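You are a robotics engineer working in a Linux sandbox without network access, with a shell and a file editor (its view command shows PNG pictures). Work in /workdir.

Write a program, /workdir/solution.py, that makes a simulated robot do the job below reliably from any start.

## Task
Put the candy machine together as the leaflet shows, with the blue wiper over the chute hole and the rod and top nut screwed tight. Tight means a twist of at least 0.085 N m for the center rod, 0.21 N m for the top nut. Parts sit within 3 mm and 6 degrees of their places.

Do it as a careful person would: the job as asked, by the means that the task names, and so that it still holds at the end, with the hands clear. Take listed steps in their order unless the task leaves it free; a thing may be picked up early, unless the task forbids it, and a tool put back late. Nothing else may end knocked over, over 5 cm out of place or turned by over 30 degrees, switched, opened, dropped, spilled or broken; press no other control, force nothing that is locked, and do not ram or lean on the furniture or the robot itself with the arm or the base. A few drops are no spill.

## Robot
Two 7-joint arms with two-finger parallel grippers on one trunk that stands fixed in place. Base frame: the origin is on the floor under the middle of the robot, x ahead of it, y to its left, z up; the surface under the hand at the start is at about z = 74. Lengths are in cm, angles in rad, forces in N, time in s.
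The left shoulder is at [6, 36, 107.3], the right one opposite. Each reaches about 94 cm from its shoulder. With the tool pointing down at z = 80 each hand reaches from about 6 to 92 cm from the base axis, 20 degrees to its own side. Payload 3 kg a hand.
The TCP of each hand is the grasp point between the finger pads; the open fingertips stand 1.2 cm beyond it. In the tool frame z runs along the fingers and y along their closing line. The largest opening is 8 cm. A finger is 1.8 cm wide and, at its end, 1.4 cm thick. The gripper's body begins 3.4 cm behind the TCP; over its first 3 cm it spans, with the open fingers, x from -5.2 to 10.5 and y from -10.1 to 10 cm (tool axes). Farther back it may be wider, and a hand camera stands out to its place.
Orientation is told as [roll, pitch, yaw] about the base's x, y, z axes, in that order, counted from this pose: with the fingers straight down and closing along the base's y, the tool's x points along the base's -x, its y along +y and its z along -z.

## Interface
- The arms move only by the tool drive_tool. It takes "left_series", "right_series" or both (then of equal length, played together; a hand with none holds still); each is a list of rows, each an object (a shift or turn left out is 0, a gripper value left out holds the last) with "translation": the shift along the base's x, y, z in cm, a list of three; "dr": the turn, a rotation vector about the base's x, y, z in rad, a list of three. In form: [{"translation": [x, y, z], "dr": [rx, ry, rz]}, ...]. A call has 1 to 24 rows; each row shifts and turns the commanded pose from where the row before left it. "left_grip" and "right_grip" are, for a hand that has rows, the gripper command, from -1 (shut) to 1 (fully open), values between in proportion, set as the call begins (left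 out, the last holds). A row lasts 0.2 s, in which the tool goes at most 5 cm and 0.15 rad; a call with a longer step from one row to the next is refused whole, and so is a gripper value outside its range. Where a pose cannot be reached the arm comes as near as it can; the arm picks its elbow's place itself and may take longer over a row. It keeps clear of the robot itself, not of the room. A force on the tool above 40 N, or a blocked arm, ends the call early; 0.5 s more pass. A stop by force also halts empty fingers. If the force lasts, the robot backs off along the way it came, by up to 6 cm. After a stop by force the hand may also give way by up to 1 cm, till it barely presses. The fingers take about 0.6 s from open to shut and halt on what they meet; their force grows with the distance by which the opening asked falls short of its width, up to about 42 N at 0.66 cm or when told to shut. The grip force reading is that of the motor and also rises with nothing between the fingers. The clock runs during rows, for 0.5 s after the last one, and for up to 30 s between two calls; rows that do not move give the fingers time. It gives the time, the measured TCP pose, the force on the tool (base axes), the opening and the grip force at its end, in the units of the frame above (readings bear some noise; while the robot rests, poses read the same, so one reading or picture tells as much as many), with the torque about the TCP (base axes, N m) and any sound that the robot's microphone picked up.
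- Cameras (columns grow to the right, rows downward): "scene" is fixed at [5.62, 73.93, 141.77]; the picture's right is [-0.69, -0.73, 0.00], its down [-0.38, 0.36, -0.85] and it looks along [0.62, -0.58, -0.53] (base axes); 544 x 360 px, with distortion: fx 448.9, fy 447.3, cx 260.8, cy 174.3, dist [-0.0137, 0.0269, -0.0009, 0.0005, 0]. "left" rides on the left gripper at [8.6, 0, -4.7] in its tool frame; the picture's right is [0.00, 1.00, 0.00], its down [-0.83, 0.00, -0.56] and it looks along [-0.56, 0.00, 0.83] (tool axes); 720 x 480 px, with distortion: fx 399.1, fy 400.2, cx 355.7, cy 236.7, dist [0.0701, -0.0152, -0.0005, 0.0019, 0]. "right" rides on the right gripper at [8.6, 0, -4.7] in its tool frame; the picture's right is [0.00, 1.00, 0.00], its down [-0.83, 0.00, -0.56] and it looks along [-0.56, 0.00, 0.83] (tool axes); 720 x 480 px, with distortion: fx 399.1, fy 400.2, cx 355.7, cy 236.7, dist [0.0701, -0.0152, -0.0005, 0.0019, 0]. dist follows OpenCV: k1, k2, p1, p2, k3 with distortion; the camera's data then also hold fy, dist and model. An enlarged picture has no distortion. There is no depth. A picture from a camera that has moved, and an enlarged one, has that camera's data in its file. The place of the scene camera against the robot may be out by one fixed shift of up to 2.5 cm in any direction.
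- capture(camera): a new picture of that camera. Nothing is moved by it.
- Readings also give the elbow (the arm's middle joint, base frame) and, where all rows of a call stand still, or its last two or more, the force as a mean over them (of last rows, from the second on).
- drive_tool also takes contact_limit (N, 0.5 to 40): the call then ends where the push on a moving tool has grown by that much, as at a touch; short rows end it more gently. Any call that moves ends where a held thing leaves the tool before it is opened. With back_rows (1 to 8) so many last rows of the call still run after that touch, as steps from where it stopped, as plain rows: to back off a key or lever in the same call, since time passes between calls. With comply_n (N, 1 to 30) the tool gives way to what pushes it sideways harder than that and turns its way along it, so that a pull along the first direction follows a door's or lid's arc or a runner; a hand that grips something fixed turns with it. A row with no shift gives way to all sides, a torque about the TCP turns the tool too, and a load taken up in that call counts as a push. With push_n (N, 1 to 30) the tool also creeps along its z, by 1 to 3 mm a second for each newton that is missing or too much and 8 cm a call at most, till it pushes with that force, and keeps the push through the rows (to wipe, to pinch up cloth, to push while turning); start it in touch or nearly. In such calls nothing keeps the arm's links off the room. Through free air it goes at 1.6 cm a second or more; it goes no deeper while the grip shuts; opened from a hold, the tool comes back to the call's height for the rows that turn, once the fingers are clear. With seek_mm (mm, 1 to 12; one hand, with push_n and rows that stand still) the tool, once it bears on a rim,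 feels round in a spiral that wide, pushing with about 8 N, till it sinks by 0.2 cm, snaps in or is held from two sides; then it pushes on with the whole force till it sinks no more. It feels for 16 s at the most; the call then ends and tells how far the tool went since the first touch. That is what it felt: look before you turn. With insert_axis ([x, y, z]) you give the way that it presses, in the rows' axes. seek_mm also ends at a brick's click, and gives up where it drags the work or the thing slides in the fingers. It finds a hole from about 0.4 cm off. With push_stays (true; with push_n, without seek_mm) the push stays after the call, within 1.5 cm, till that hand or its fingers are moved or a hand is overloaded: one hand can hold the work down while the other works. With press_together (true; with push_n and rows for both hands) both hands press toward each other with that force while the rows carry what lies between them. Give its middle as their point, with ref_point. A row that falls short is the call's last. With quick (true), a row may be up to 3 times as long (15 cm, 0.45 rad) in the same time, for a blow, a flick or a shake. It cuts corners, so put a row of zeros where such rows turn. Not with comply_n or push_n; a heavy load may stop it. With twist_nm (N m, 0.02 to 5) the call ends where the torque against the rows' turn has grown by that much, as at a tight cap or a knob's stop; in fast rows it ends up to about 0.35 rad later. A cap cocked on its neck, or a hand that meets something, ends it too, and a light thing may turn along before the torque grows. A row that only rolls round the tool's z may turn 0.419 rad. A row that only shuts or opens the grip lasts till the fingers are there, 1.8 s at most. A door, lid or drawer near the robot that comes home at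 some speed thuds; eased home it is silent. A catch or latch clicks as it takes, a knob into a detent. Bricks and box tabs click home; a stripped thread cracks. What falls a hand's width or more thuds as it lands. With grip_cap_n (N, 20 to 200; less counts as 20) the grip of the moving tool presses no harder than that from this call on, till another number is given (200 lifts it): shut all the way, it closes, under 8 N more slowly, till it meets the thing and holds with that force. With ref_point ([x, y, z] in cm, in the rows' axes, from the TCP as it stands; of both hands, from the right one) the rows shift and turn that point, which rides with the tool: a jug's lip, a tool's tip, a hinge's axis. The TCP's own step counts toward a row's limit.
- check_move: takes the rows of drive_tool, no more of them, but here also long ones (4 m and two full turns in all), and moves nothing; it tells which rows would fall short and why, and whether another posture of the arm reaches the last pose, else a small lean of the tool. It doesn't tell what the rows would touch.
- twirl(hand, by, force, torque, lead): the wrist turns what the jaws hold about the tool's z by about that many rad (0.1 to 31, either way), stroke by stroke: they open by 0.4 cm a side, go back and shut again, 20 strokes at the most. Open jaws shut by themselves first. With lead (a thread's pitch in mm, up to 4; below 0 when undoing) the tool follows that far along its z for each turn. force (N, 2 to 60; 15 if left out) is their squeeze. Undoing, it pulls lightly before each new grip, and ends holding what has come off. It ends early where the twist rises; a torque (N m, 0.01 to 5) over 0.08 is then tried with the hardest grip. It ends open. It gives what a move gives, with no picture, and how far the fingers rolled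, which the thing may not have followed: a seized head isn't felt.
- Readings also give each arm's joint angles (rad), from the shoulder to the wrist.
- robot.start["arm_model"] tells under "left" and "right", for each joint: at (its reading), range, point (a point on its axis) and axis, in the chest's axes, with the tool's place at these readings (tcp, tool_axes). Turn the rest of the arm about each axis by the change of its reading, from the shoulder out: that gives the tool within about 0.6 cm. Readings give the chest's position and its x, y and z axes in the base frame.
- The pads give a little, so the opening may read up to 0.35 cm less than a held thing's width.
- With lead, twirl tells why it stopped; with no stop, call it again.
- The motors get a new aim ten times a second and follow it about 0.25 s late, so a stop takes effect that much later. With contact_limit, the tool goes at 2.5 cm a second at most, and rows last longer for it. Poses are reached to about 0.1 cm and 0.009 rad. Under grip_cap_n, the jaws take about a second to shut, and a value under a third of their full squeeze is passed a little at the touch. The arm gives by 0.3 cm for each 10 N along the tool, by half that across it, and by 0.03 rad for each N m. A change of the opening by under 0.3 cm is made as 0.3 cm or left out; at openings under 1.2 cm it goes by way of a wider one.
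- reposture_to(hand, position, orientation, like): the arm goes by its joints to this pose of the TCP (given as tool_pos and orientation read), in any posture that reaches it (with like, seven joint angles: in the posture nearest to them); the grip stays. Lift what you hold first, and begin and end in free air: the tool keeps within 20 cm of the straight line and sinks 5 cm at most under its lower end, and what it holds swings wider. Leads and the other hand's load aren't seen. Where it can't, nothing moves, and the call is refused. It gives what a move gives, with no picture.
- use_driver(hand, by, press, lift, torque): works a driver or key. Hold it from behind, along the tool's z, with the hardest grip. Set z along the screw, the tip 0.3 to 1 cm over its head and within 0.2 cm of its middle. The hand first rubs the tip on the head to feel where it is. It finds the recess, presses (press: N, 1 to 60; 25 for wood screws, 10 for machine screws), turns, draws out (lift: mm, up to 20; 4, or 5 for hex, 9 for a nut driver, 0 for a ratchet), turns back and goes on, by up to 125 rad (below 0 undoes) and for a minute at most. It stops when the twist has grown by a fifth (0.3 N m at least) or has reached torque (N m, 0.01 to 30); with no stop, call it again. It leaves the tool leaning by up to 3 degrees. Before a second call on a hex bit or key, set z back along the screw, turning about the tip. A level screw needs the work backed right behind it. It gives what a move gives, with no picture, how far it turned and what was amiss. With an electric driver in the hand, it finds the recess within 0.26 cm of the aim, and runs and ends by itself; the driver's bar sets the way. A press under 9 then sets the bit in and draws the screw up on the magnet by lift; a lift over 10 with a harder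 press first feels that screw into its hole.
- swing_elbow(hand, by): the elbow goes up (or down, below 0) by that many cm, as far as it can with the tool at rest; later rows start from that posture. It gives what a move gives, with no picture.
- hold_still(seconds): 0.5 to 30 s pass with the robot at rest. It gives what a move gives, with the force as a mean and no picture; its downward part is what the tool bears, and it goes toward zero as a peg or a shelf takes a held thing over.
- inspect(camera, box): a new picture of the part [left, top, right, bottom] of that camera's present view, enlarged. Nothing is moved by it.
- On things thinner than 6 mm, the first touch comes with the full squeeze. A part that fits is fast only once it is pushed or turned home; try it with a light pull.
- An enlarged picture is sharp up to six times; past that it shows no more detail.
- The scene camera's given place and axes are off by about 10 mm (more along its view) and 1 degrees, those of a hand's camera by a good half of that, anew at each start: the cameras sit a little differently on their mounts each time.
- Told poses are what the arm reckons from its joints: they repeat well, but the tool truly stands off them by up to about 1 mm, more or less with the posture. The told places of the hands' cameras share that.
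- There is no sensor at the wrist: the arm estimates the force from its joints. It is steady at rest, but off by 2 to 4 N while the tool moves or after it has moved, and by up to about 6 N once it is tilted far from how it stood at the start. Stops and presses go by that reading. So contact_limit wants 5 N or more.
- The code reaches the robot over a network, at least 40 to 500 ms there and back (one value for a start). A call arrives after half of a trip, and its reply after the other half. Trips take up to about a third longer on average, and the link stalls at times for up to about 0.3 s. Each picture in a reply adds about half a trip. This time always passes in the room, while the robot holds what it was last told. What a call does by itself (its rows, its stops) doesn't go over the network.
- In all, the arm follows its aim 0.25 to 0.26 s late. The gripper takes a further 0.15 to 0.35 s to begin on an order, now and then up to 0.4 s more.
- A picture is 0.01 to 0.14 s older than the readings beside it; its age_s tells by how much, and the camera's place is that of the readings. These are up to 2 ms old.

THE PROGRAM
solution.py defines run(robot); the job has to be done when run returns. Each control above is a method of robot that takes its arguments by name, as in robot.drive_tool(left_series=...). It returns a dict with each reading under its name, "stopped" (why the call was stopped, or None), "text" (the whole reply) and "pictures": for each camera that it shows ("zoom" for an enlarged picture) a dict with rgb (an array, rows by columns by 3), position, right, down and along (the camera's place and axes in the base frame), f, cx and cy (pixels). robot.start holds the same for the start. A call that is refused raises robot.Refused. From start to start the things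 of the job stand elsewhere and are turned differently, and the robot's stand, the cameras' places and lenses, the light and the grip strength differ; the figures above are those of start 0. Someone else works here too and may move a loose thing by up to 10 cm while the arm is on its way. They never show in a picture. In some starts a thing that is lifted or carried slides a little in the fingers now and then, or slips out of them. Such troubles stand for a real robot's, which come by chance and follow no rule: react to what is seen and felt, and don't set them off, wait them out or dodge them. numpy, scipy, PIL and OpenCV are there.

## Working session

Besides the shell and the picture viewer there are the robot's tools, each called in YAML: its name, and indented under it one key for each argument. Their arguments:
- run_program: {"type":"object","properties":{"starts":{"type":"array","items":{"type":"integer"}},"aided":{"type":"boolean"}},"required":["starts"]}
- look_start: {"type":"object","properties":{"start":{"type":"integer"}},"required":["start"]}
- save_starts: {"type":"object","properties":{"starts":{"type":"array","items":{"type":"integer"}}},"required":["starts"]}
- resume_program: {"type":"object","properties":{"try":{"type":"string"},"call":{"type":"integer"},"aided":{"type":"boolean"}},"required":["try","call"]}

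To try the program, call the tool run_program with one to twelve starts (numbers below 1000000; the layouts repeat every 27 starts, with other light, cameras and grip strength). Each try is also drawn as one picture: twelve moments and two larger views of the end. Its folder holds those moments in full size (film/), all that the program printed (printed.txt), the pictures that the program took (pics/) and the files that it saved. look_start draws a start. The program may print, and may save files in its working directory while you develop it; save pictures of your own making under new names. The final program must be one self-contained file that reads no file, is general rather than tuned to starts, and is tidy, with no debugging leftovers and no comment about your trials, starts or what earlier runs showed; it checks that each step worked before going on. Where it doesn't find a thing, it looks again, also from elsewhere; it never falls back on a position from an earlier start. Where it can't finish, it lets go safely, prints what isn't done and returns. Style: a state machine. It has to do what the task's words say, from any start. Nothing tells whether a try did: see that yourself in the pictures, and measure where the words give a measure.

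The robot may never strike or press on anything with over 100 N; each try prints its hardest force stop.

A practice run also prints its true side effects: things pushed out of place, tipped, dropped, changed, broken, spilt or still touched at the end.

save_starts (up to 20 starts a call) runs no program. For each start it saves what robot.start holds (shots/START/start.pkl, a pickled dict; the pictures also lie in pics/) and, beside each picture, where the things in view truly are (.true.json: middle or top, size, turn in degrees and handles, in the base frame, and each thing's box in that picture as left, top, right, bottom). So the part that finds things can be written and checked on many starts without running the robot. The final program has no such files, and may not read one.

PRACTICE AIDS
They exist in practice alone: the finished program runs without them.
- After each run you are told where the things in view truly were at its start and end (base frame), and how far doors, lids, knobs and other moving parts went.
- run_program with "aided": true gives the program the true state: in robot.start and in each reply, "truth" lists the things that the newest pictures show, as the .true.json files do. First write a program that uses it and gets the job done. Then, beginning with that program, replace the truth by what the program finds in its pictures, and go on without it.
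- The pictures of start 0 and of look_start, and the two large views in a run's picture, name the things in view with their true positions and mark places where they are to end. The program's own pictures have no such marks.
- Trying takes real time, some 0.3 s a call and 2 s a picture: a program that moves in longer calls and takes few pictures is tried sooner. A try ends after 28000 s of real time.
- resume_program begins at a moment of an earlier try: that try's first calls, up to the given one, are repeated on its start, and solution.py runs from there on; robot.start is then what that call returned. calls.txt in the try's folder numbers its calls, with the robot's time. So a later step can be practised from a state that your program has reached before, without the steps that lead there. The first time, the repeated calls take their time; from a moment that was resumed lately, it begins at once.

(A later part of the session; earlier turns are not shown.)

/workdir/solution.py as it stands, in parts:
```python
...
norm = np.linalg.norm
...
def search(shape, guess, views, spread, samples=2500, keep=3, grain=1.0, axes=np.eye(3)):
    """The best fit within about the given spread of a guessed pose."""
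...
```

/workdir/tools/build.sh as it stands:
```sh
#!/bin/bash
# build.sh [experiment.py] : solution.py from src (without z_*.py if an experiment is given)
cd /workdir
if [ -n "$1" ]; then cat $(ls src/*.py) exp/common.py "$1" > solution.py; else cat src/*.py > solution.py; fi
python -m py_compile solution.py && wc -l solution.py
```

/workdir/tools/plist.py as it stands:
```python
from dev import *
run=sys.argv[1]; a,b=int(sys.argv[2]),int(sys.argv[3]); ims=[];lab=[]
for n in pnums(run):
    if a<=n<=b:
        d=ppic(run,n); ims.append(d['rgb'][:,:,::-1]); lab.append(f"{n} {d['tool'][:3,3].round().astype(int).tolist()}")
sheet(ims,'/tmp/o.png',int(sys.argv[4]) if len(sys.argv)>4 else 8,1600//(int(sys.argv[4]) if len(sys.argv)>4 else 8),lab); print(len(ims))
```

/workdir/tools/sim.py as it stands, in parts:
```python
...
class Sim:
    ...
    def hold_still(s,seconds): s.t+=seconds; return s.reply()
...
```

View /workdir/runs/055_start1046/film.png

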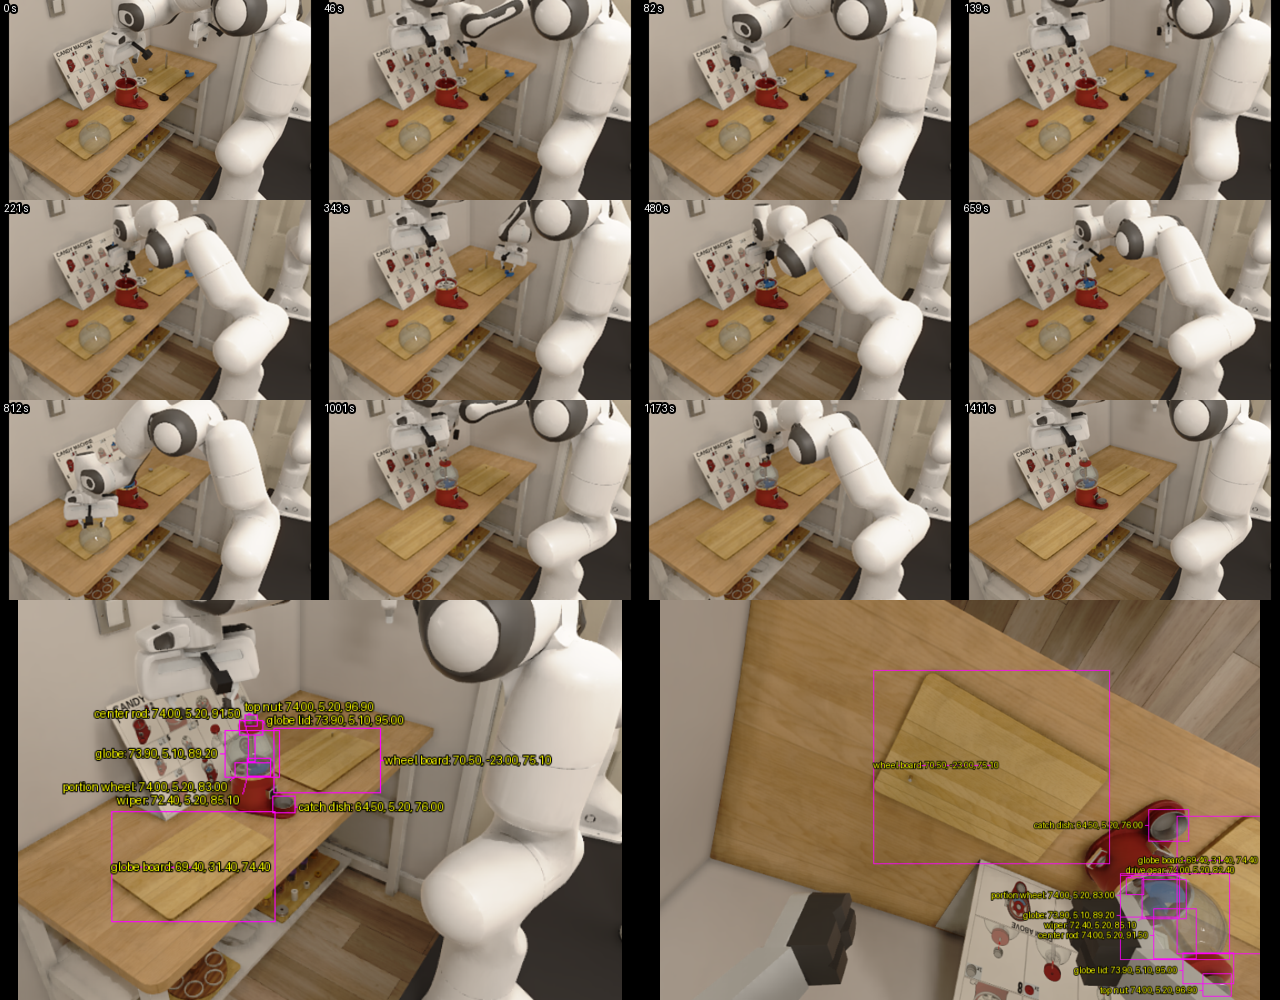

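```bash
cd /workdir && cat > tools/durs.py <<'EOF'
import sys
L=[l.split() for l in open(f'/workdir/runs/{sys.argv[1]}/calls.txt')]
L=[l for l in L if l[0].isdigit()]
a,b=int(sys.argv[2]),int(sys.argv[3]); out=[]
for p,l in zip(L,L[1:]):
    n=int(l[0])
    if a<=n<=b: out.append((f'[{n}]' if n%10==0 else '')+{'drive_tool':'','hold_still':'h','inspect':'i','capture':'c','check_move':'m','swing_elbow':'s','reposture_to':'r'}[l[3]]+(f'{float(l[1])-float(p[1]):.1f}' if l[3]=='drive_tool' else ''))
print(' '.join(out))
EOF
head -3 runs/055_start1046/calls.txt; python tools/durs.py 055_start1046 130 830
```

```text
1 1.0 s drive_tool
2 2.5 s drive_tool
3 3.3 s drive_tool
[130]3.4 h i m 2.0 h i m 3.4 h [140]i 5.4 1.3 m 2.5 m 4.1 s 0.8 h [150]i 4.3 1.2 1.5 1.2 1.3 1.6 1.5 h i [160]m 3.2 s 0.8 0.8 h i h i h [170]i 5.7 1.3 1.2 1.3 2.2 3.7 3.0 1.3 2.0 [180]h i h i h i 4.0 m 5.1 m [190]4.9 h i 4.4 1.3 1.2 1.2 1.8 1.7 1.5 [200]h i m 2.5 0.9 h i h i h [210]i 6.5 1.2 1.5 1.2 2.2 1.7 3.6 1.2 2.1 [220]h i h i h i 3.7 m 5.4 4.1 [230]h i 3.4 1.3 1.2 1.3 1.7 1.7 1.4 h [240]i m 3.9 s 0.8 0.9 h i h i [250]h i 5.5 1.3 1.4 1.3 2.2 1.4 3.5 1.0 [260]2.0 h i h i h i 2.6 m 4.6 [270]h i 3.4 1.2 1.3 1.2 1.4 2.5 1.4 h [280]i m 5.2 s 0.9 0.8 h i h i [290]h i 3.2 1.2 1.3 1.2 2.3 3.5 1.2 1.8 [300]h i h i h i 2.3 1.2 m 5.2 [310]m 2.8 h i 3.8 1.2 1.3 1.3 1.6 7.5 [320]1.6 5.5 0.8 1.4 8.3 1.6 5.5 0.8 1.4 5.5 [330]1.6 5.5 0.8 1.5 9.0 1.6 5.5 0.8 1.5 6.3 [340]1.7 5.4 0.8 1.5 6.2 1.7 5.4 0.9 1.4 5.5 [350]1.5 5.5 0.8 1.4 8.7 1.2 5.4 0.9 1.4 7.1 [360]1.1 4.4 1.5 0.8 1.2 1.3 0.8 1.3 1.2 0.8 [370]1.3 1.4 0.8 1.1 1.4 1.2 5.5 1.2 5.5 0.8 [380]1.2 5.5 1.2 5.5 0.8 1.2 0.9 1.0 1.2 0.9 [390]1.2 1.3 0.8 1.1 1.2 0.9 1.1 1.5 1.2 1.9 [400]1.2 1.7 1.4 0.9 1.0 1.2 0.9 1.2 1.3 0.8 [410]1.2 1.3 0.8 1.2 1.6 1.8 h i h i [420]h i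 9.2 m 3.6 h i 5.1 1.3 1.2 [430]1.3 1.7 1.7 1.5 h i 5.8 1.2 3.1 m [440]2.2 h c h i m 2.0 m 2.8 h [450]i m 2.8 m 1.6 h c m 4.7 h [460]c m 1.5 h i m 5.1 h i 17.7 [470]m 1.8 h i 5.1 1.3 1.4 1.2 1.8 1.6 [480]1.5 h i m 5.5 2.0 0.9 h i h [490]i h i 9.2 1.0 h i h i h [500]i 4.9 1.3 1.4 1.3 2.0 2.9 1.2 2.1 h [510]i h i h i 4.2 m 5.6 3.3 h [520]i 3.5 1.3 1.2 1.3 1.7 1.7 1.4 h i [530]m 3.4 1.0 h i h i h i 3.4 [540]1.3 1.4 1.3 2.2 2.0 3.3 1.2 1.9 h i [550]h i h i 2.8 m 2.8 m 3.0 h [560]i 3.5 1.3 1.2 1.3 1.8 1.6 1.5 h i [570]m 5.5 0.8 s 0.9 0.8 h i h i [580]h i 4.7 1.2 1.4 1.3 2.2 3.3 1.2 2.0 [590]h i h i h i 2.7 1.2 m 5.4 [600]1.1 m 2.7 h i 3.6 1.3 1.4 1.3 1.7 [610]7.0 1.3 5.5 0.9 1.2 7.1 1.2 5.5 0.8 1.2 [620]5.5 1.2 5.5 0.8 1.4 5.5 1.2 5.5 0.8 1.4 [630]5.9 1.0 5.5 0.8 1.2 5.5 1.2 5.5 0.8 1.3 [640]5.4 1.1 5.5 0.8 1.3 5.4 1.2 5.5 0.8 1.3 [650]5.4 1.1 5.6 0.8 1.3 5.4 1.1 5.4 0.9 1.2 [660]5.4 1.1 5.4 0.8 1.3 0.8 1.3 1.0 0.8 1.3 [670]1.2 0.9 1.2 1.2 0.9 1.2 1.5 1.6 1.7 1.3 [680]1.4 1.3 0.8 1.0 1.3 0.8 1.3 1.2 0.8 1.1 [690]1.0 0.9 1.0 1.4 1.3 3.2 1.2 2.5 1.2 0.9 [700]1.2 1.2 0.9 1.2 1.3 0.8 1.2 1.3 0.8 1.2 [710]1.5 2.0 h i h i h i 6.7 1.2 [720]m 2.8 m 4.8 h i 4.5 1.2 1.5 1.2 [730]1.6 1.7 1.4 h i m 1.7 1.3 3.0 m [740]3.4 m 2.0 h c h i m 2.0 m [750]2.8 h i m 1.5 h i m 3.0 m [760]2.5 h i m 1.5 h c m 2.4 m [770]3.0 h c m 1.4 h i m 3.2 m [780]2.5 h i 9.3 m 2.5 m 3.8 h i [790]3.6 1.3 1.4 1.2 1.7 1.6 1.5 h i m [800]3.2 0.8 h i h i h i 5.4 1.2 [810]1.4 1.3 1.9 2.4 1.2 2.1 h i h i [820]h i m 3.5 r 0.9
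```

```bash
cd /workdir && tools/py tools/plist.py 055_start1046 465 540 5
```

```text
14
```

View /tmp/o.png

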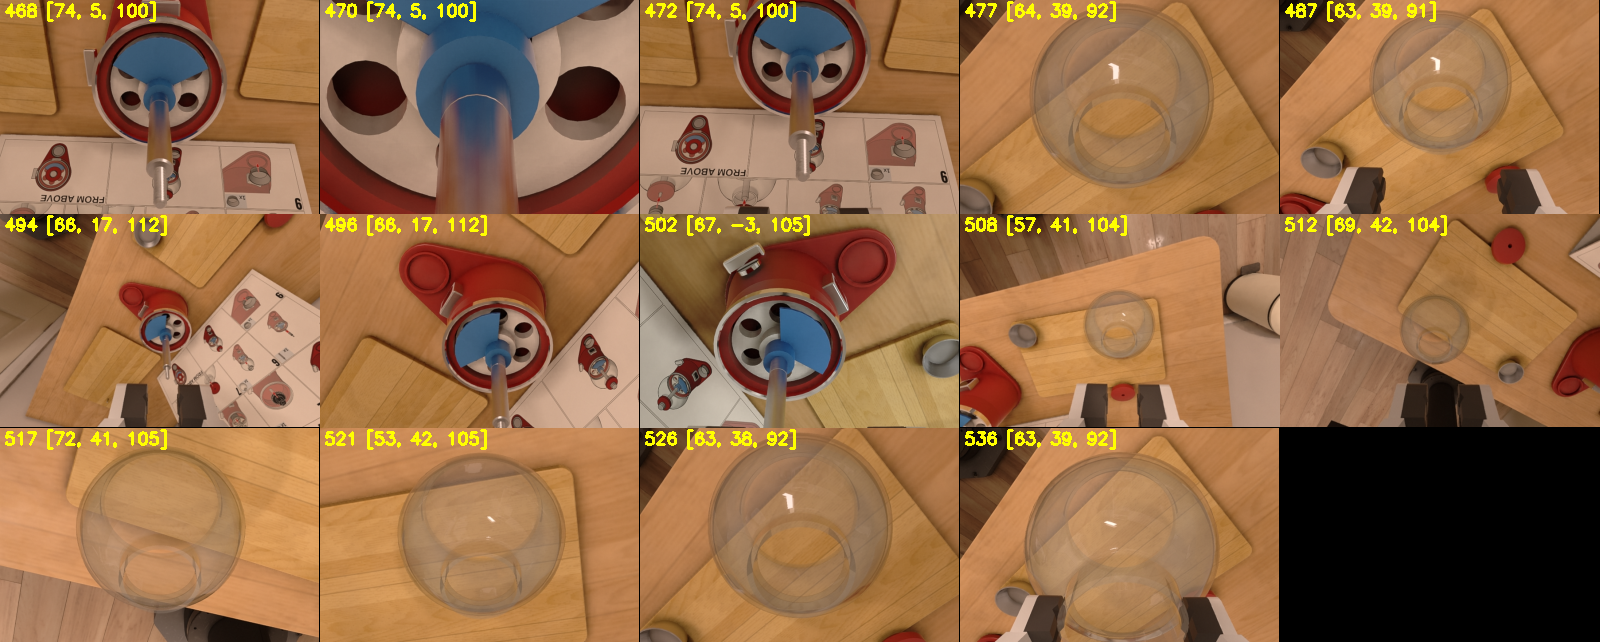

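```bash
cd /workdir && cp solution.py /tmp/solution_055.py && cat > exp/probe.py <<'EOF'
def run(robot):
    print('\n'.join(l for l in robot.start['text'].split('\n') if not l.startswith(('right','chest')) and 'joint' not in l and 'elbow' not in l))
    r=robot.hold_still(seconds=0.5)
    print({k:r[k] for k in ('left_tool_pos','left_force','left_width','left_grip_force')})
EOF
cp exp/probe.py solution.py
```

```text
(no output)
```

resume_program:
  try: "055_start1046"
  call: 431

```text
start 1046: the program ran to its end; ended at 729 s after 1 calls; force stops 0; side effects: candy globe is still touched; picture: runs/056_start1046/film.png
truly, at the start (base frame, cm): drive gear middle [58.8, -6.6, 75.4], turned -143.0 degrees; portion wheel middle [78.5, -11.3, 76.1], turned 177.0 degrees; wiper middle [59.7, -35.7, 75.8], turned -102.0 degrees; globe middle [62.8, 39.3, 80.5], turned -7.0 degrees; globe lid middle [81.2, 35.4, 75.3], turned -163.0 degrees; catch dish middle [61.1, 19.6, 75.9], turned -14.0 degrees; center rod middle [74.8, -34.3, 80.3], turned -4.0 degrees; top nut middle [80.1, -25.1, 76.0], turned -179.0 degrees; globe board middle [69.4, 31.4, 74.4], turned -94.0 degrees; wheel board middle [70.5, -23.0, 75.1], turned -94.0 degrees; candy machine base middle [70.8, 5.2, 80.5], turned -90.0 degrees; candy machine handle middle [74.0, -1.6, 78.1], turned to -720.0 degrees (shut -720.0, open 720.0)
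truly, at the end (base frame, cm): drive gear middle [74.0, 5.2, 82.4], turned 149.0 degrees; portion wheel middle [74.0, 5.2, 83.0], turned -151.0 degrees; wiper middle [72.4, 5.2, 85.1], turned -91.0 degrees; globe middle [62.8, 39.3, 80.5], turned -7.0 degrees; globe lid middle [81.2, 35.4, 75.3], turned -163.0 degrees; catch dish middle [61.1, 19.6, 75.9], turned -14.0 degrees; center rod middle [74.0, 5.2, 91.5], turned 135.0 degrees; top nut middle [80.1, -25.1, 76.0], turned -179.0 degrees; globe board middle [69.4, 31.4, 74.4], turned -94.0 degrees; candy machine base middle [70.8, 5.2, 80.5], turned -90.0 degrees; candy machine handle middle [73.9, -1.6, 78.1], turned to -720.0 degrees (shut -720.0, open 720.0); wheel board middle [70.5, -23.0, 75.1], turned -94.0 degrees
truly, parts that move: candy machine handle turns from -720 (shut) to 720 (open) degrees: -720 at the start, -720 to -720 on the way, -720 at the end
t: 728.0
left_tool_pos: [62.8, 39.25, 86.28]
left_orientation: [-0.002, 0.176, -0.742]
left_force: [-0.8, 1.1, 0.0]
left_mean force: [-0.49, 0.92, -0.07]
left_wrist_torque: [0.04, -0.05, 0.04]
left_width: 5.3
left_grip_force: 26.0
{'left_tool_pos': [62.8, 39.25, 86.28], 'left_force': [-0.2, 1.0, -0.2], 'left_width': 5.3, 'left_grip_force': 26.0}
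```

resume_program:
  try: "055_start1046"
  call: 711

```text
start 1046: the program ran to its end; ended at 1249 s after 1 calls; force stops 0; side effects: none; picture: runs/057_start1046/film.png
truly, at the start (base frame, cm): drive gear middle [58.8, -6.6, 75.4], turned -143.0 degrees; portion wheel middle [78.5, -11.3, 76.1], turned 177.0 degrees; wiper middle [59.7, -35.7, 75.8], turned -102.0 degrees; globe middle [62.8, 39.3, 80.5], turned -7.0 degrees; globe lid middle [81.2, 35.4, 75.3], turned -163.0 degrees; catch dish middle [61.1, 19.6, 75.9], turned -14.0 degrees; center rod middle [74.8, -34.3, 80.3], turned -4.0 degrees; top nut middle [80.1, -25.1, 76.0], turned -179.0 degrees; globe board middle [69.4, 31.4, 74.4], turned -94.0 degrees; wheel board middle [70.5, -23.0, 75.1], turned -94.0 degrees; candy machine base middle [70.8, 5.2, 80.5], turned -90.0 degrees; candy machine handle middle [74.0, -1.6, 78.1], turned to -720.0 degrees (shut -720.0, open 720.0)
truly, at the end (base frame, cm): drive gear middle [74.0, 5.2, 82.4], turned 149.0 degrees; portion wheel middle [74.0, 5.2, 83.0], turned -151.0 degrees; wiper middle [72.4, 5.2, 85.1], turned -91.0 degrees; globe middle [78.9, 18.2, 80.2], turned -44.0 degrees; globe lid middle [81.2, 35.4, 75.3], turned -163.0 degrees; catch dish middle [61.1, 19.6, 75.9], turned -14.0 degrees; center rod middle [74.0, 5.2, 91.5], turned 135.0 degrees; top nut middle [74.0, 5.2, 97.5], turned -35.0 degrees; candy machine base middle [70.8, 5.2, 80.5], turned -90.0 degrees; candy machine handle middle [73.9, -1.6, 78.1], turned to -720.0 degrees (shut -720.0, open 720.0); candy machine leaflet middle [94.7, 3.8, 87.3], turned -91.0 degrees; globe board middle [69.4, 31.4, 74.4], turned -94.0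 degrees; wheel board middle [70.5, -23.0, 75.1], turned -94.0 degrees
truly, parts that move: candy machine handle turns from -720 (shut) to 720 (open) degrees: -720 at the start, -720 to -720 on the way, -720 at the end
t: 1248.2
left_tool_pos: [73.92, 5.27, 106.37]
left_orientation: [-0.004, -0.01, 2.878]
left_force: [0.2, -0.2, -0.7]
left_wrist_torque: [0.04, 0.02, -0.08]
left_width: 3.8
left_grip_force: 0.1
{'left_tool_pos': [73.91, 5.26, 106.36], 'left_force': [0.0, -0.3, -0.5], 'left_width': 3.8, 'left_grip_force': 0.1}
```

```bash
cd /workdir && cp /tmp/solution_055.py solution.py; grep -h -o "STOP stopped[^;]*" runs/0[234]*/log.txt | sed 's/row [0-9]*/row/; s/(left hand)//; s/(right hand)//; s/[0-9.]\+/N/g' | cut -c1-110 | sort | uniq -c | sort -rn | head -20; python - <<'EOF'
import glob,re,numpy as np
R=[]
for f in sorted(glob.glob('/workdir/runs/0[234]*/log.txt')):
    st=''
    for l in open(f):
        if l.startswith(' >'): st=l.strip()
        m=re.search(r'F=\[([^\]]*)\]',l)
        if m:
            F=np.array(m.group(1).split(),float)
            if np.linalg.norm(F)>19: R.append((np.linalg.norm(F),f.split('/')[3],st,l.strip()[:170]))
print(len(R))
for r in sorted(R,reverse=True)[:22]: print(f'{r[0]:.0f}',*r[1:])
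EOF
```

```text
    423 STOP stopped in row : TOUCH 
    283 STOP stopped in row : the torque grew by the amount asked 
      9 STOP stopped in row : the held thing left the tool 
      9 STOP stopped in row : the arm was blocked ['the right forearm leant on something, up to N N', 'hardest press o
      8 STOP stopped in row : the torque grew by the amount asked ['hardest press of base, trunk or arm so far: N N', 
      8 STOP stopped in row : TOUCH ['stops so far: N, the hardest at N N']
      8 STOP stopped in row : TOUCH ['hardest press of base, trunk or arm so far: N N', 'stops so far: N']
      5 STOP stopped in row : it sank and bears again, or is held from two sides ['the right tool went since the first
      4 STOP stopped in row : the torque grew by the amount asked ['stops so far: N, the hardest at N N']
      4 STOP stopped in row : the force on the tool passed its limit at N N (the readings are from after the stop) ['s
      4 STOP stopped in row : the arm was blocked (forearm on something outside) ['the right forearm leant on somethin
      4 STOP stopped in row : it sank and bears again, or is held from two sides ['the left tool went since the first 
      3 STOP stopped in row : the arm was blocked ['the right forearm leant on something, up to N N', 'stops so far: N
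      1 STOP stopped in row : the held thing left the tool ['stops so far: N, the hardest at N N']
1
29 041_start211 > lift_clear l drive4  c394 t=793 at [ 49.17   2.1  105.75] w=3.21 g=39 F=[ -0.1 -26.5 -11. ] M=[ 0.39 -0.15 -0.57] e=-3 off [-0.65 -1.33 -0.33] STOP it fell short ['stops so far: 1, 
```

```bash
cd /workdir && grep -n -B7 -A2 "passed its limit" runs/0[234]*/log.txt | sed 's#runs/##; s#/log.txt##' | cut -c1-215 | head -70
```

```text
037_start203-316-    l drive17  c585 t=1205 at [70.33  2.9  90.57] w=4.00 g=0 F=[-1.3 -1.3  1.2] M=[0.47 0.2  0.04] e=-17 off [ 0.    0.08 -0.04]  
037_start203-317-    l go True [70.3  2.8 90.6] lean 22 yaw -34 off 0.09 swing 7 j=[ 0.7  0.8 -0.2  1.4 -0.3  1.1  0.1]
037_start203-318-  refine gear v[111] s=0.86 [72.367  6.939 82.604] lean 41.2@-124 yaw 16.1 d [-0.049  0.069  0.115] r [-0.1  0.4 -0. ] (0.5s)
037_start203-319-    l drive9 contact_limit=7.0 c588 t=1209 at [70.97  4.49 86.51] w=4.00 g=0 F=[ 0.6 -1.3 -0.2] M=[ 0.47  0.23 -0.04] e=-17 off [ 0.01  0.1  -0.04]  
037_start203-320-    l drive3 contact_limit=7.0 c589 t=1210 at [71.06  4.62 85.89] w=4.00 g=0 F=[-1.  -1.1  1.3] M=[ 0.41 -0.05 -0.19] e=-17 off [ 0.01  0.05 -0.01]  
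037_start203-321-    l drive4 contact_limit=7.0 c590 t=1212 at [71.13  4.81 85.49] w=4.00 g=0 F=[-0.3 -0.1  1.1] M=[ 0.27  0.02 -0.22] e=-17 off [0.01 0.06 0.  ]  
037_start203-322-    l drive3 contact_limit=7.0 c591 t=1213 at [71.15  4.96 85.14] w=4.00 g=0 F=[-0.1 -0.6  2.7] M=[ 0.22  0.13 -0.2 ] e=-17 off [-0.02  0.09 -0.02]  
037_start203:323:    l drive1 left_grip=-1.0 grip_cap_n=40 c592 t=1214 at [71.75  5.36 86.49] w=0.00 g=34 F=[-1.9 -3.1  2.8] M=[ 0.45  0.13 -0.25] e=-17 off [0.58 0.49 1.33] STOP stopped in row 1 (left hand): the fo
037_start203-324-!! TROUBLE the fingers missed the gear
037_start203-325-== RECOVER gear call 592 t=1214
--
040_start211-69-    l drive10 contact_limit=7.0 c381 t=772 at [ 50.22   4.11 104.45] w=5.18 g=0 F=[ 1.6 -0.4  0.5] M=[ 0.18  0.15 -0.28] e=-3 off [-0.01 -0.    0.11]  
040_start211-70-    l drive3 contact_limit=7.0 c382 t=774 at [ 50.06   3.42 104.44] w=5.18 g=0 F=[ 1.2 -0.6  0. ] M=[ 0.15  0.03 -0.13] e=-3 off [-0.07 -0.01  0.11]  
040_start211-71-    l drive3 contact_limit=7.0 c383 t=775 at [ 50.01   2.97 104.44] w=5.18 g=0 F=[ 1.1 -0.6  0. ] M=[ 0.22  0.14 -0.25] e=-3 off [-0.08 -0.02  0.11]  
040_start211-72-    l drive3 contact_limit=7.0 c384 t=777 at [ 49.98   2.62 104.44] w=5.18 g=0 F=[2.  0.7 1.2] M=[ 0.24  0.   -0.29] e=-3 off [-0.07 -0.03  0.11]  
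040_start211-73-    l drive1 left_grip=-1.0 grip_cap_n=40 c385 t=778 at [ 50.     2.63 104.36] w=3.24 g=38 F=[2.  0.6 1. ] M=[ 0.21  0.01 -0.24] e=-3 off [-0.05 -0.02  0.03]  
040_start211-74- > let_go
040_start211-75-    r drive1 right_grip=0.15749999999999997 c386 t=780 at [ 49.99  -0.67 107.14] w=4.54 g=0 F=[ 1.1 -0.7  5.4] M=[ 0.32 -0.24  0.22] e=-4 off [-0.01 -0.07  0.23]  
040_start211:76:    r drive7  c387 t=781 at [ 49.29  -2.97 107.45] w=4.59 g=0 F=[ 1.  -2.6  2. ] M=[ 0.24 -0.27  0.25] e=-3 off [-0.68  3.63  0.6 ] STOP stopped in row 7 (right hand): the force on the tool passed it
040_start211-77-  refine wheel v[64] s=0.24 [ 49.991  -0.119 104.33 ] lean 89.9@90 yaw 0.3 d [ 0.013 -0.055  0.   ] r [ 0.  -0.1  0. ] (0.2s)
040_start211-78-  search wheel v[64] s=0.22 [ 49.577   0.131 104.38 ] lean 88.9@94 yaw 5.7 d [-0.401  0.195  0.05 ] r [1.  1.2 3.6] (1.2s)
--
041_start211-69-    l drive10 contact_limit=7.0 c381 t=772 at [ 50.18   4.14 104.38] w=5.18 g=0 F=[1.3 0.4 0.9] M=[ 0.21  0.11 -0.28] e=-3 off [-0.04  0.01  0.05]  
041_start211-70-    l drive3 contact_limit=7.0 c382 t=773 at [ 50.03   3.38 104.39] w=5.18 g=0 F=[1.3 0.1 1.1] M=[ 0.34  0.11 -0.15] e=-3 off [-0.1  -0.05  0.06]  
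041_start211-71-    l drive3 contact_limit=7.0 c383 t=774 at [ 50.03   3.   104.41] w=5.18 g=0 F=[2.3 0.5 1. ] M=[ 0.27  0.1  -0.4 ] e=-3 off [-0.08 -0.04  0.08]  
041_start211-72-    l drive3 contact_limit=7.0 c384 t=776 at [ 50.02   2.68 104.41] w=5.18 g=0 F=[2.7 0.9 1. ] M=[ 0.25  0.03 -0.25] e=-3 off [-0.02 -0.01  0.08]  
041_start211-73-    l drive1 left_grip=-1.0 grip_cap_n=40 c385 t=777 at [ 50.04   2.69 104.34] w=3.21 g=38 F=[2.5 1.  1.6] M=[ 0.36 -0.02 -0.28] e=-3 off [0.   0.   0.01]  
041_start211-74- > let_go
041_start211-75-    r drive1 right_grip=0.06000000000000005 c386 t=778 at [ 49.96  -0.66 107.01] w=4.19 g=0 F=[ 1.1 -0.5  2.6] M=[ 0.37 -0.19  0.29] e=-4 off [-0.01 -0.06  0.1 ]  
041_start211:76:    r drive6  c387 t=780 at [ 49.4   -3.13 107.3 ] w=4.21 g=0 F=[ 0.7 -6.4  0. ] M=[ 0.18 -0.27  0.23] e=-3 off [-0.52  3.47  0.43] STOP stopped in row 6 (right hand): the force on the tool passed it
041_start211-77-  refine wheel v[64] s=0.19 [ 49.968  -0.047 104.315] lean 89.8@90 yaw 0.4 d [ 0.012  0.001 -0.003] r [ 0.  -0.   0.1] (0.2s)
041_start211-78-  search wheel v[64] s=0.28 [ 49.094  -0.309 104.191] lean 85.9@85 yaw 1.7 d [-0.862 -0.261 -0.127] r [ 3.9  0.4 -5.4] (1.4s)
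--
048_start1015-382-  TWIST rod 18 0.00
048_start1015-383-    l drive19  c353 t=635 at [79.03  5.2  94.31] w=2.34 g=0 F=[ 0.1  0.1 -0.3] M=[ 0.04 -0.09 -0.12] e=-13 off [-0.02 -0.04 -0.04]  
048_start1015-384-    l drive1 left_grip=-1.0 grip_cap_n=23.5 c354 t=637 at [79.03  5.23 94.31] w=1.38 g=20 F=[-0.3  0.3 -0.2] M=[-0.01 -0.17 -0.09] e=-13 off [-0.02 -0.01 -0.04]  
048_start1015-385-    l drive18 twist_nm=0.235 c355 t=641 at [79.04  5.18 94.28] w=1.38 g=19 F=[-0.2  2.1 -1.6] M=[-0.24 -0.2  -0.03] e=-9 off [-0.01 -0.06 -0.03] STOP stopped in row 10 (left hand): the torque grew 
048_start1015-386-    l drive1 left_grip=-0.4 c356 t=642 at [79.04  5.18 94.29] w=2.39 g=0 F=[-0.1  1.8 -1.6] M=[-0.26 -0.22 -0.03] e=-9 off [0.   0.   0.01]  
048_start1015-387-  TWIST rod 18 0.00
048_start1015-388-    l drive10  c357 t=645 at [79.02  5.29 94.29] w=2.39 g=0 F=[-0.9 -0.4 -0.7] M=[-0.07 -0.16 -0.07] e=-13 off [-0.03  0.05 -0.04]  
048_start1015:389:    l drive1 left_grip=-1.0 grip_cap_n=23.5 c358 t=646 at [79.02  5.24 94.34] w=1.35 g=12 F=[-0.8 -0.7 -0.2] M=[-0.06 -0.18 -0.02] e=-13 off [-0.03  0.    0.01] STOP stopped in row 1 (left hand): t
048_start1015-390-    l drive1  c359 t=648 at [79.04  5.25 94.34] w=1.33 g=32 F=[-0.8 -0.3 -0.7] M=[-0.18 -0.13 -0.09] e=-13 off [-0.01  0.01  0.01]  ['stops so far: 1, the hardest at 40 N']
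048_start1015-391-    l drive1 left_grip=-0.4 c360 t=649 at [79.04  5.25 94.34] w=2.42 g=0 F=[-0.8 -0.2 -0.6] M=[-0.17 -0.14 -0.09] e=-13 off [-0.01  0.01  0.01]  ['stops so far: 1, the hardest at 40 N']
```

```bash
cd /workdir && tools/build.sh exp/full.py; df -h /workdir | tail -1; du -sh runs
```

```text
2557 solution.py
/dev/vda        252G   13G   69G  16% /
11G	runs
```

run_program:
  starts: [1046,1038,1035,1023,1034,1030,1047,1048,1049,1050]

```text
start 1046: the program ran to its end; ended at 1271 s after 679 calls; force stops 0; side effects: none; picture: runs/058_start1046/film.png
truly, at the start (base frame, cm): drive gear middle [58.8, -6.6, 75.4], turned -143.0 degrees; portion wheel middle [78.5, -11.3, 76.1], turned 177.0 degrees; wiper middle [59.7, -35.7, 75.8], turned -102.0 degrees; globe middle [62.8, 39.3, 80.5], turned -7.0 degrees; globe lid middle [81.2, 35.4, 75.3], turned -163.0 degrees; catch dish middle [61.1, 19.6, 75.9], turned -14.0 degrees; center rod middle [74.8, -34.3, 80.3], turned -4.0 degrees; top nut middle [80.1, -25.1, 76.0], turned -179.0 degrees; globe board middle [69.4, 31.4, 74.4], turned -94.0 degrees; wheel board middle [70.5, -23.0, 75.1], turned -94.0 degrees; candy machine base middle [70.8, 5.2, 80.5], turned -90.0 degrees; candy machine handle middle [74.0, -1.6, 78.1], turned to -720.0 degrees (shut -720.0, open 720.0)
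truly, at the end (base frame, cm): drive gear middle [74.0, 5.2, 82.4], turned -30.0 degrees; portion wheel middle [74.0, 5.2, 83.0], turned -151.0 degrees; wiper middle [72.5, 5.2, 85.1], turned -90.0 degrees; globe middle [74.0, 5.2, 89.2], turned -175.0 degrees; globe lid middle [74.0, 5.1, 95.0], turned -139.0 degrees; catch dish middle [64.7, 5.2, 76.0], turned -12.0 degrees; center rod middle [74.0, 5.2, 91.5], turned 118.0 degrees; top nut middle [74.0, 5.2, 96.9], turned -138.0 degrees; globe board middle [69.4, 31.4, 74.4], turned -94.0 degrees; wheel board middle [70.5, -23.0, 75.1], turned -94.0 degrees
truly, parts that move: candy machine handle turns from -720 (shut) to 720 (open) degrees: -720 at the start, -720 to -720 on the way, -720 at the end

start 1038: the program ran to its end; ended at 1360 s after 728 calls; force stops 0; side effects: none; picture: runs/058_start1038/film.png
truly, at the start (base frame, cm): drive gear middle [59.0, -21.3, 76.2], turned 88.0 degrees; portion wheel middle [77.6, -5.7, 76.1], turned -78.0 degrees; wiper middle [73.0, -20.8, 75.8], turned 47.0 degrees; globe middle [60.7, 52.7, 80.5], turned -173.0 degrees; globe lid middle [74.6, 30.9, 75.7], turned -147.0 degrees; catch dish middle [60.8, 24.5, 75.9], turned 130.0 degrees; center rod middle [74.5, -28.0, 80.3], turned 0.0 degrees; top nut middle [64.4, -5.0, 76.0], turned 163.0 degrees; candy machine base middle [70.8, 10.2, 80.5], turned -90.0 degrees; candy machine handle middle [74.0, 3.4, 78.1], turned to -720.0 degrees (shut -720.0, open 720.0); globe board middle [65.6, 37.7, 74.4], turned -90.0 degrees; candy machine leaflet middle [94.7, 8.0, 87.3], turned -91.0 degrees; wheel board middle [69.6, -16.9, 75.1], turned -90.0 degrees
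truly, at the end (base frame, cm): drive gear middle [74.0, 10.2, 82.4], turned -90.0 degrees; portion wheel middle [74.1, 10.1, 83.0], turned -30.0 degrees; wiper middle [72.4, 10.3, 85.1], turned -91.0 degrees; globe middle [74.0, 10.2, 89.2], turned 172.0 degrees; globe lid middle [74.0, 10.2, 95.0], turned 45.0 degrees; catch dish middle [64.7, 10.3, 76.0], turned 121.0 degrees; center rod middle [74.0, 10.2, 91.5], turned 139.0 degrees; top nut middle [74.0, 10.2, 96.9], turned -65.0 degrees; globe board middle [65.6, 37.7, 74.4], turned -90.0 degrees
truly, parts that move: candy machine handle turns from -720 (shut) to 720 (open) degrees: -720 at the start, -720 to -720 on the way, -720 at the end
pick: the wiper is no longer where it was

start 1035: the program ran to its end; ended at 1307 s after 761 calls; force stops 0; side effects: none; picture: runs/058_start1035/film.png
truly, at the start (base frame, cm): drive gear middle [58.1, -29.1, 76.1], turned 34.0 degrees; portion wheel middle [74.0, -17.5, 76.1], turned -21.0 degrees; wiper middle [69.7, -39.7, 75.8], turned -26.0 degrees; globe middle [76.1, 44.5, 80.4], turned -153.0 degrees; globe lid middle [63.0, 39.3, 75.7], turned 87.0 degrees; catch dish middle [70.3, 14.5, 75.9], turned -47.0 degrees; center rod middle [76.4, -38.0, 80.3], turned 13.0 degrees; top nut middle [71.4, -30.2, 76.0], turned -121.0 degrees; candy machine base middle [70.8, 0.2, 80.5], turned -90.0 degrees; candy machine handle middle [74.0, -6.6, 78.1], turned to -720.0 degrees (shut -720.0, open 720.0); wheel board middle [69.0, -28.4, 75.1], turned -77.0 degrees; globe board middle [71.6, 28.9, 74.4], turned -85.0 degrees
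truly, at the end (base frame, cm): drive gear middle [74.0, 0.2, 82.4], turned 150.0 degrees; portion wheel middle [74.1, 0.3, 83.0], turned 29.0 degrees; wiper middle [72.5, 0.2, 85.1], turned -90.0 degrees; globe middle [74.0, 0.2, 89.2], turned 26.0 degrees; globe lid middle [74.0, 0.2, 95.0], turned -81.0 degrees; catch dish middle [64.5, 0.2, 76.0], turned 104.0 degrees; center rod middle [74.0, 0.2, 91.5], turned 106.0 degrees; top nut middle [74.0, 0.2, 96.9], turned -129.0 degrees; wheel board middle [69.0, -28.4, 75.1], turned -77.0 degrees; globe board middle [71.6, 28.9, 74.4], turned -85.0 degrees
truly, parts that move: candy machine handle turns from -720 (shut) to 720 (open) degrees: -720 at the start, -720 to -720 on the way, -720 at the end

start 1023: the program ran to its end; ended at 1528 s after 793 calls; force stops 0; side effects: none; picture: runs/058_start1023/film.png
truly, at the start (base frame, cm): drive gear middle [77.6, -8.0, 76.3], turned -5.0 degrees; portion wheel middle [65.6, -3.8, 76.1], turned -110.0 degrees; wiper middle [79.9, -31.6, 75.4], turned 48.0 degrees; globe middle [69.9, 49.9, 80.5], turned -169.0 degrees; globe lid middle [74.4, 26.3, 75.7], turned 16.0 degrees; catch dish middle [60.5, 24.3, 75.6], turned -178.0 degrees; center rod middle [73.0, -26.5, 80.3], turned 0.0 degrees; top nut middle [62.5, -19.4, 76.0], turned 134.0 degrees; wheel board middle [68.0, -15.5, 75.1], turned -90.0 degrees; candy machine base middle [70.8, 10.2, 80.5], turned -90.0 degrees; candy machine handle middle [74.0, 3.4, 78.1], turned to -720.0 degrees (shut -720.0, open 720.0); globe board middle [71.5, 38.9, 74.4], turned -89.0 degrees; candy machine leaflet middle [94.4, 10.7, 87.3], turned -91.0 degrees
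truly, at the end (base frame, cm): drive gear middle [74.0, 10.1, 82.4], turned 29.0 degrees; portion wheel middle [74.0, 10.1, 83.0], turned -31.0 degrees; wiper middle [72.5, 10.1, 85.1], turned -89.0 degrees; globe middle [74.0, 10.1, 89.2], turned -106.0 degrees; globe lid middle [74.0, 10.1, 95.0], turned -141.0 degrees; catch dish middle [64.6, 10.3, 76.0], turned 45.0 degrees; center rod middle [74.0, 10.1, 91.5], turned 112.0 degrees; top nut middle [74.0, 10.1, 96.9], turned 43.0 degrees; globe board middle [71.5, 38.9, 74.4], turned -89.0 degrees
truly, parts that move: candy machine handle turns from -720 (shut) to 720 (open) degrees: -720 at the start, -720 to -720 on the way, -720 at the end

start 1034: the program ran to its end; ended at 1573 s after 779 calls; force stops 0; side effects: none; picture: runs/058_start1034/film.png
truly, at the start (base frame, cm): drive gear middle [76.9, -28.2, 76.3], turned -137.0 degrees; portion wheel middle [78.5, -14.1, 76.1], turned 177.0 degrees; wiper middle [64.9, -37.0, 75.8], turned -17.0 degrees; globe middle [72.6, 47.9, 80.5], turned 94.0 degrees; globe lid middle [81.0, 22.0, 75.7], turned 61.0 degrees; catch dish middle [69.1, 23.4, 75.9], turned -20.0 degrees; center rod middle [79.0, -34.1, 80.3], turned 2.0 degrees; top nut middle [86.2, -33.6, 75.1], turned -86.0 degrees; wheel board middle [73.6, -23.3, 75.1], turned -88.0 degrees; candy machine base middle [75.8, 5.2, 80.5], turned -90.0 degrees; candy machine handle middle [79.0, -1.6, 78.1], turned to -720.0 degrees (shut -720.0, open 720.0)
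truly, at the end (base frame, cm): portion wheel middle [79.1, 5.2, 83.0], turned -151.0 degrees; wiper middle [77.5, 5.3, 85.1], turned -90.0 degrees; globe middle [79.0, 5.3, 89.2], turned -22.0 degrees; globe lid middle [78.9, 5.2, 95.0], turned 99.0 degrees; catch dish middle [69.6, 5.3, 76.0], turned 83.0 degrees; center rod middle [79.0, 5.2, 91.5], turned 133.0 degrees; globe board middle [76.2, 35.3, 74.4], turned -99.0 degrees; wheel board middle [74.4, -23.8, 75.2], turned -88.0 degrees
truly, parts that move: candy machine handle turns from -720 (shut) to 720 (open) degrees: -720 at the start, -720 to -720 on the way, -720 at the end
pick: the dish is no longer where it was

start 1030: the program ran to its end; ended at 1620 s after 913 calls; force stops 0; side effects: none; picture: runs/058_start1030/film.png
truly, at the start (base frame, cm): drive gear middle [78.2, -3.8, 76.1], turned 24.0 degrees; portion wheel middle [75.2, -18.9, 76.1], turned -20.0 degrees; wiper middle [62.8, -31.8, 75.8], turned -101.0 degrees; globe middle [81.1, 47.4, 80.4], turned -37.0 degrees; globe lid middle [74.5, 22.8, 75.7], turned 155.0 degrees; catch dish middle [58.1, 36.8, 75.7], turned -107.0 degrees; center rod middle [76.2, -28.1, 80.3], turned 9.0 degrees; top nut middle [61.4, -10.9, 76.0], turned -37.0 degrees; candy machine base middle [70.8, 10.2, 80.5], turned -90.0 degrees; candy machine handle middle [74.0, 3.4, 78.1], turned to -720.0 degrees (shut -720.0, open 720.0); wheel board middle [69.6, -18.0, 75.1], turned -81.0 degrees; globe board middle [69.1, 38.4, 74.4], turned -96.0 degrees
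truly, at the end (base frame, cm): drive gear middle [74.0, 10.3, 82.4], turned 30.0 degrees; portion wheel middle [74.1, 10.4, 83.0], turned 91.0 degrees; wiper middle [72.4, 10.3, 85.1], turned -89.0 degrees; globe middle [74.0, 10.2, 89.2], turned -3.0 degrees; globe lid middle [74.0, 10.3, 95.0], turned -159.0 degrees; catch dish middle [64.7, 10.3, 76.0], turned 102.0 degrees; center rod middle [74.0, 10.3, 91.5], turned 135.0 degrees; top nut middle [74.0, 10.3, 96.9], turned 114.0 degrees; globe board middle [69.1, 38.4, 74.4], turned -96.0 degrees
truly, parts that move: candy machine handle turns from -720 (shut) to 720 (open) degrees: -720 at the start, -720 to -720 on the way, -720 at the end
fit: the globe slipped out of the fingers
pick: the lid slipped out of the fingers
pick: the lid slipped out of the fingers

start 1047: the program ran to its end; ended at 1356 s after 701 calls; force stops 0; side effects: none; picture: runs/058_start1047/film.png
truly, at the start (base frame, cm): drive gear middle [59.7, -15.6, 76.2], turned -177.0 degrees; portion wheel middle [70.6, -6.7, 76.1], turned -28.0 degrees; wiper middle [80.5, -17.9, 75.7], turned -97.0 degrees; globe middle [68.4, 49.7, 80.5], turned 81.0 degrees; globe lid middle [78.2, 34.6, 75.7], turned -9.0 degrees; catch dish middle [67.3, 25.7, 75.9], turned -109.0 degrees; center rod middle [73.6, -27.6, 80.3], turned -9.0 degrees; top nut middle [66.5, -28.6, 76.0], turned -41.0 degrees; wheel board middle [70.3, -16.0, 75.1], turned -99.0 degrees; candy machine handle middle [74.0, 3.4, 78.1], turned to -720.0 degrees (shut -720.0, open 720.0); candy machine base middle [70.8, 10.2, 80.5], turned -90.0 degrees; globe board middle [72.5, 40.0, 74.4], turned -88.0 degrees
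truly, at the end (base frame, cm): portion wheel middle [74.0, 10.2, 83.0], turned -30.0 degrees; wiper middle [72.4, 10.2, 85.1], turned -90.0 degrees; globe middle [74.0, 10.2, 89.2], turned -59.0 degrees; globe lid middle [74.0, 10.2, 95.0], turned -163.0 degrees; catch dish middle [64.6, 10.3, 76.0], turned 4.0 degrees; center rod middle [74.0, 10.2, 91.5], turned 125.0 degrees; top nut middle [74.0, 10.2, 96.9], turned 6.0 degrees; globe board middle [72.5, 40.0, 74.4], turned -88.0 degrees
truly, parts that move: candy machine handle turns from -720 (shut) to 720 (open) degrees: -720 at the start, -720 to -720 on the way, -720 at the end

start 1048: the program ran to its end; ended at 1705 s after 979 calls; force stops 0; side effects: none; picture: runs/058_start1048/film.png
truly, at the start (base frame, cm): drive gear middle [63.8, -23.8, 76.1], turned -7.0 degrees; portion wheel middle [76.6, -18.5, 76.1], turned 129.0 degrees; wiper middle [63.5, -41.0, 75.5], turned 121.0 degrees; globe middle [71.8, 37.8, 80.5], turned 51.0 degrees; globe lid middle [82.5, 18.6, 75.7], turned 21.0 degrees; catch dish middle [66.7, 18.1, 75.7], turned 158.0 degrees; center rod middle [79.8, -37.3, 80.3], turned 0.0 degrees; top nut middle [86.8, -45.8, 75.1], turned 82.0 degrees; candy machine base middle [75.8, 0.2, 80.5], turned -90.0 degrees; candy machine handle middle [79.0, -6.6, 78.1], turned to -720.0 degrees (shut -720.0, open 720.0); wheel board middle [74.8, -26.3, 75.1], turned -90.0 degrees; globe board middle [76.6, 31.9, 74.4], turned -86.0 degrees
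truly, at the end (base frame, cm): drive gear middle [79.2, 0.0, 82.4], turned 149.0 degrees; portion wheel middle [79.3, 0.1, 83.0], turned -91.0 degrees; wiper middle [77.7, 0.0, 85.1], turned -90.0 degrees; globe middle [79.3, 0.1, 89.2], turned -109.0 degrees; globe lid middle [79.3, 0.1, 95.0], turned -63.0 degrees; catch dish middle [69.8, 0.2, 76.0], turned -23.0 degrees; center rod middle [79.2, 0.1, 91.5], turned 158.0 degrees; top nut middle [79.2, 0.1, 96.9], turned 3.0 degrees; wheel board middle [74.8, -26.3, 75.1], turned -90.0 degrees; globe board middle [76.6, 31.9, 74.4], turned -86.0 degrees
truly, parts that move: candy machine handle turns from -720 (shut) to 720 (open) degrees: -720 at the start, -720 to -720 on the way, -720 at the end
fit: the gear slipped out of the fingers

start 1049: the program ran to its end; ended at 1383 s after 771 calls; force stops 0; side effects: none; picture: runs/058_start1049/film.png
truly, at the start (base frame, cm): drive gear middle [60.4, -19.2, 76.2], turned -165.0 degrees; portion wheel middle [73.0, -14.3, 76.1], turned 63.0 degrees; wiper middle [80.4, -31.6, 75.8], turned 82.0 degrees; globe middle [80.9, 37.8, 80.4], turned -6.0 degrees; globe lid middle [69.8, 17.9, 75.7], turned 60.0 degrees; catch dish middle [59.2, 27.9, 75.5], turned 62.0 degrees; center rod middle [75.0, -35.9, 80.3], turned -4.0 degrees; top nut middle [61.7, -10.8, 76.0], turned -14.0 degrees; candy machine base middle [70.8, 0.2, 80.5], turned -90.0 degrees; candy machine handle middle [74.0, -6.6, 78.1], turned to -720.0 degrees (shut -720.0, open 720.0); globe board middle [70.6, 30.3, 74.4], turned -81.0 degrees; candy machine leaflet middle [94.6, 0.2, 87.3], turned -90.0 degrees; wheel board middle [70.7, -24.6, 75.1],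 turned -94.0 degrees
truly, at the end (base frame, cm): drive gear middle [74.0, 0.2, 82.4], turned 150.0 degrees; portion wheel middle [74.1, 0.2, 83.0], turned 150.0 degrees; wiper middle [72.5, 0.2, 85.1], turned -90.0 degrees; globe middle [73.9, 0.2, 89.2], turned -70.0 degrees; globe lid middle [73.9, 0.3, 95.0], turned -79.0 degrees; catch dish middle [64.6, 0.2, 76.0], turned -129.0 degrees; center rod middle [74.0, 0.2, 91.5], turned 73.0 degrees; top nut middle [74.0, 0.2, 96.9], turned 152.0 degrees; globe board middle [70.6, 30.3, 74.4], turned -81.0 degrees; wheel board middle [70.7, -24.6, 75.1], turned -94.0 degrees
truly, parts that move: candy machine handle turns from -720 (shut) to 720 (open) degrees: -720 at the start, -720 to -720 on the way, -720 at the end
pick: the lid slipped out of the fingers
pick: the lid slipped out of the fingers

start 1050: the program ran to its end; ended at 1566 s after 767 calls; force stops 0; side effects: none; picture: runs/058_start1050/film.png
truly, at the start (base frame, cm): drive gear middle [77.6, -8.0, 76.3], turned -5.0 degrees; portion wheel middle [65.6, -3.8, 76.1], turned -110.0 degrees; wiper middle [79.9, -31.6, 75.4], turned 48.0 degrees; globe middle [69.9, 49.9, 80.5], turned -169.0 degrees; globe lid middle [74.4, 26.3, 75.7], turned 16.0 degrees; catch dish middle [60.5, 24.3, 75.6], turned -178.0 degrees; center rod middle [73.0, -26.5, 80.3], turned 0.0 degrees; top nut middle [62.5, -19.4, 76.0], turned 134.0 degrees; candy machine base middle [70.8, 10.2, 80.5], turned -90.0 degrees; candy machine handle middle [74.0, 3.4, 78.1], turned to -720.0 degrees (shut -720.0, open 720.0); wheel board middle [68.0, -15.5, 75.1], turned -90.0 degrees; globe board middle [71.5, 38.9, 74.4], turned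 -89.0 degrees; candy machine leaflet middle [94.4, 10.7, 87.3], turned -91.0 degrees
truly, at the end (base frame, cm): drive gear middle [74.0, 10.1, 82.4], turned 28.0 degrees; portion wheel middle [74.0, 10.0, 83.0], turned -92.0 degrees; wiper middle [72.5, 10.1, 85.1], turned -90.0 degrees; globe middle [74.0, 10.2, 89.2], turned 52.0 degrees; globe lid middle [74.0, 10.1, 95.0], turned -134.0 degrees; catch dish middle [64.7, 10.2, 76.0], turned -18.0 degrees; center rod middle [74.0, 10.1, 91.5], turned 134.0 degrees; top nut middle [74.0, 10.1, 96.9], turned 78.0 degrees; globe board middle [71.5, 38.9, 74.4], turned -89.0 degrees
truly, parts that move: candy machine handle turns from -720 (shut) to 720 (open) degrees: -720 at the start, -720 to -720 on the way, -720 at the end
```

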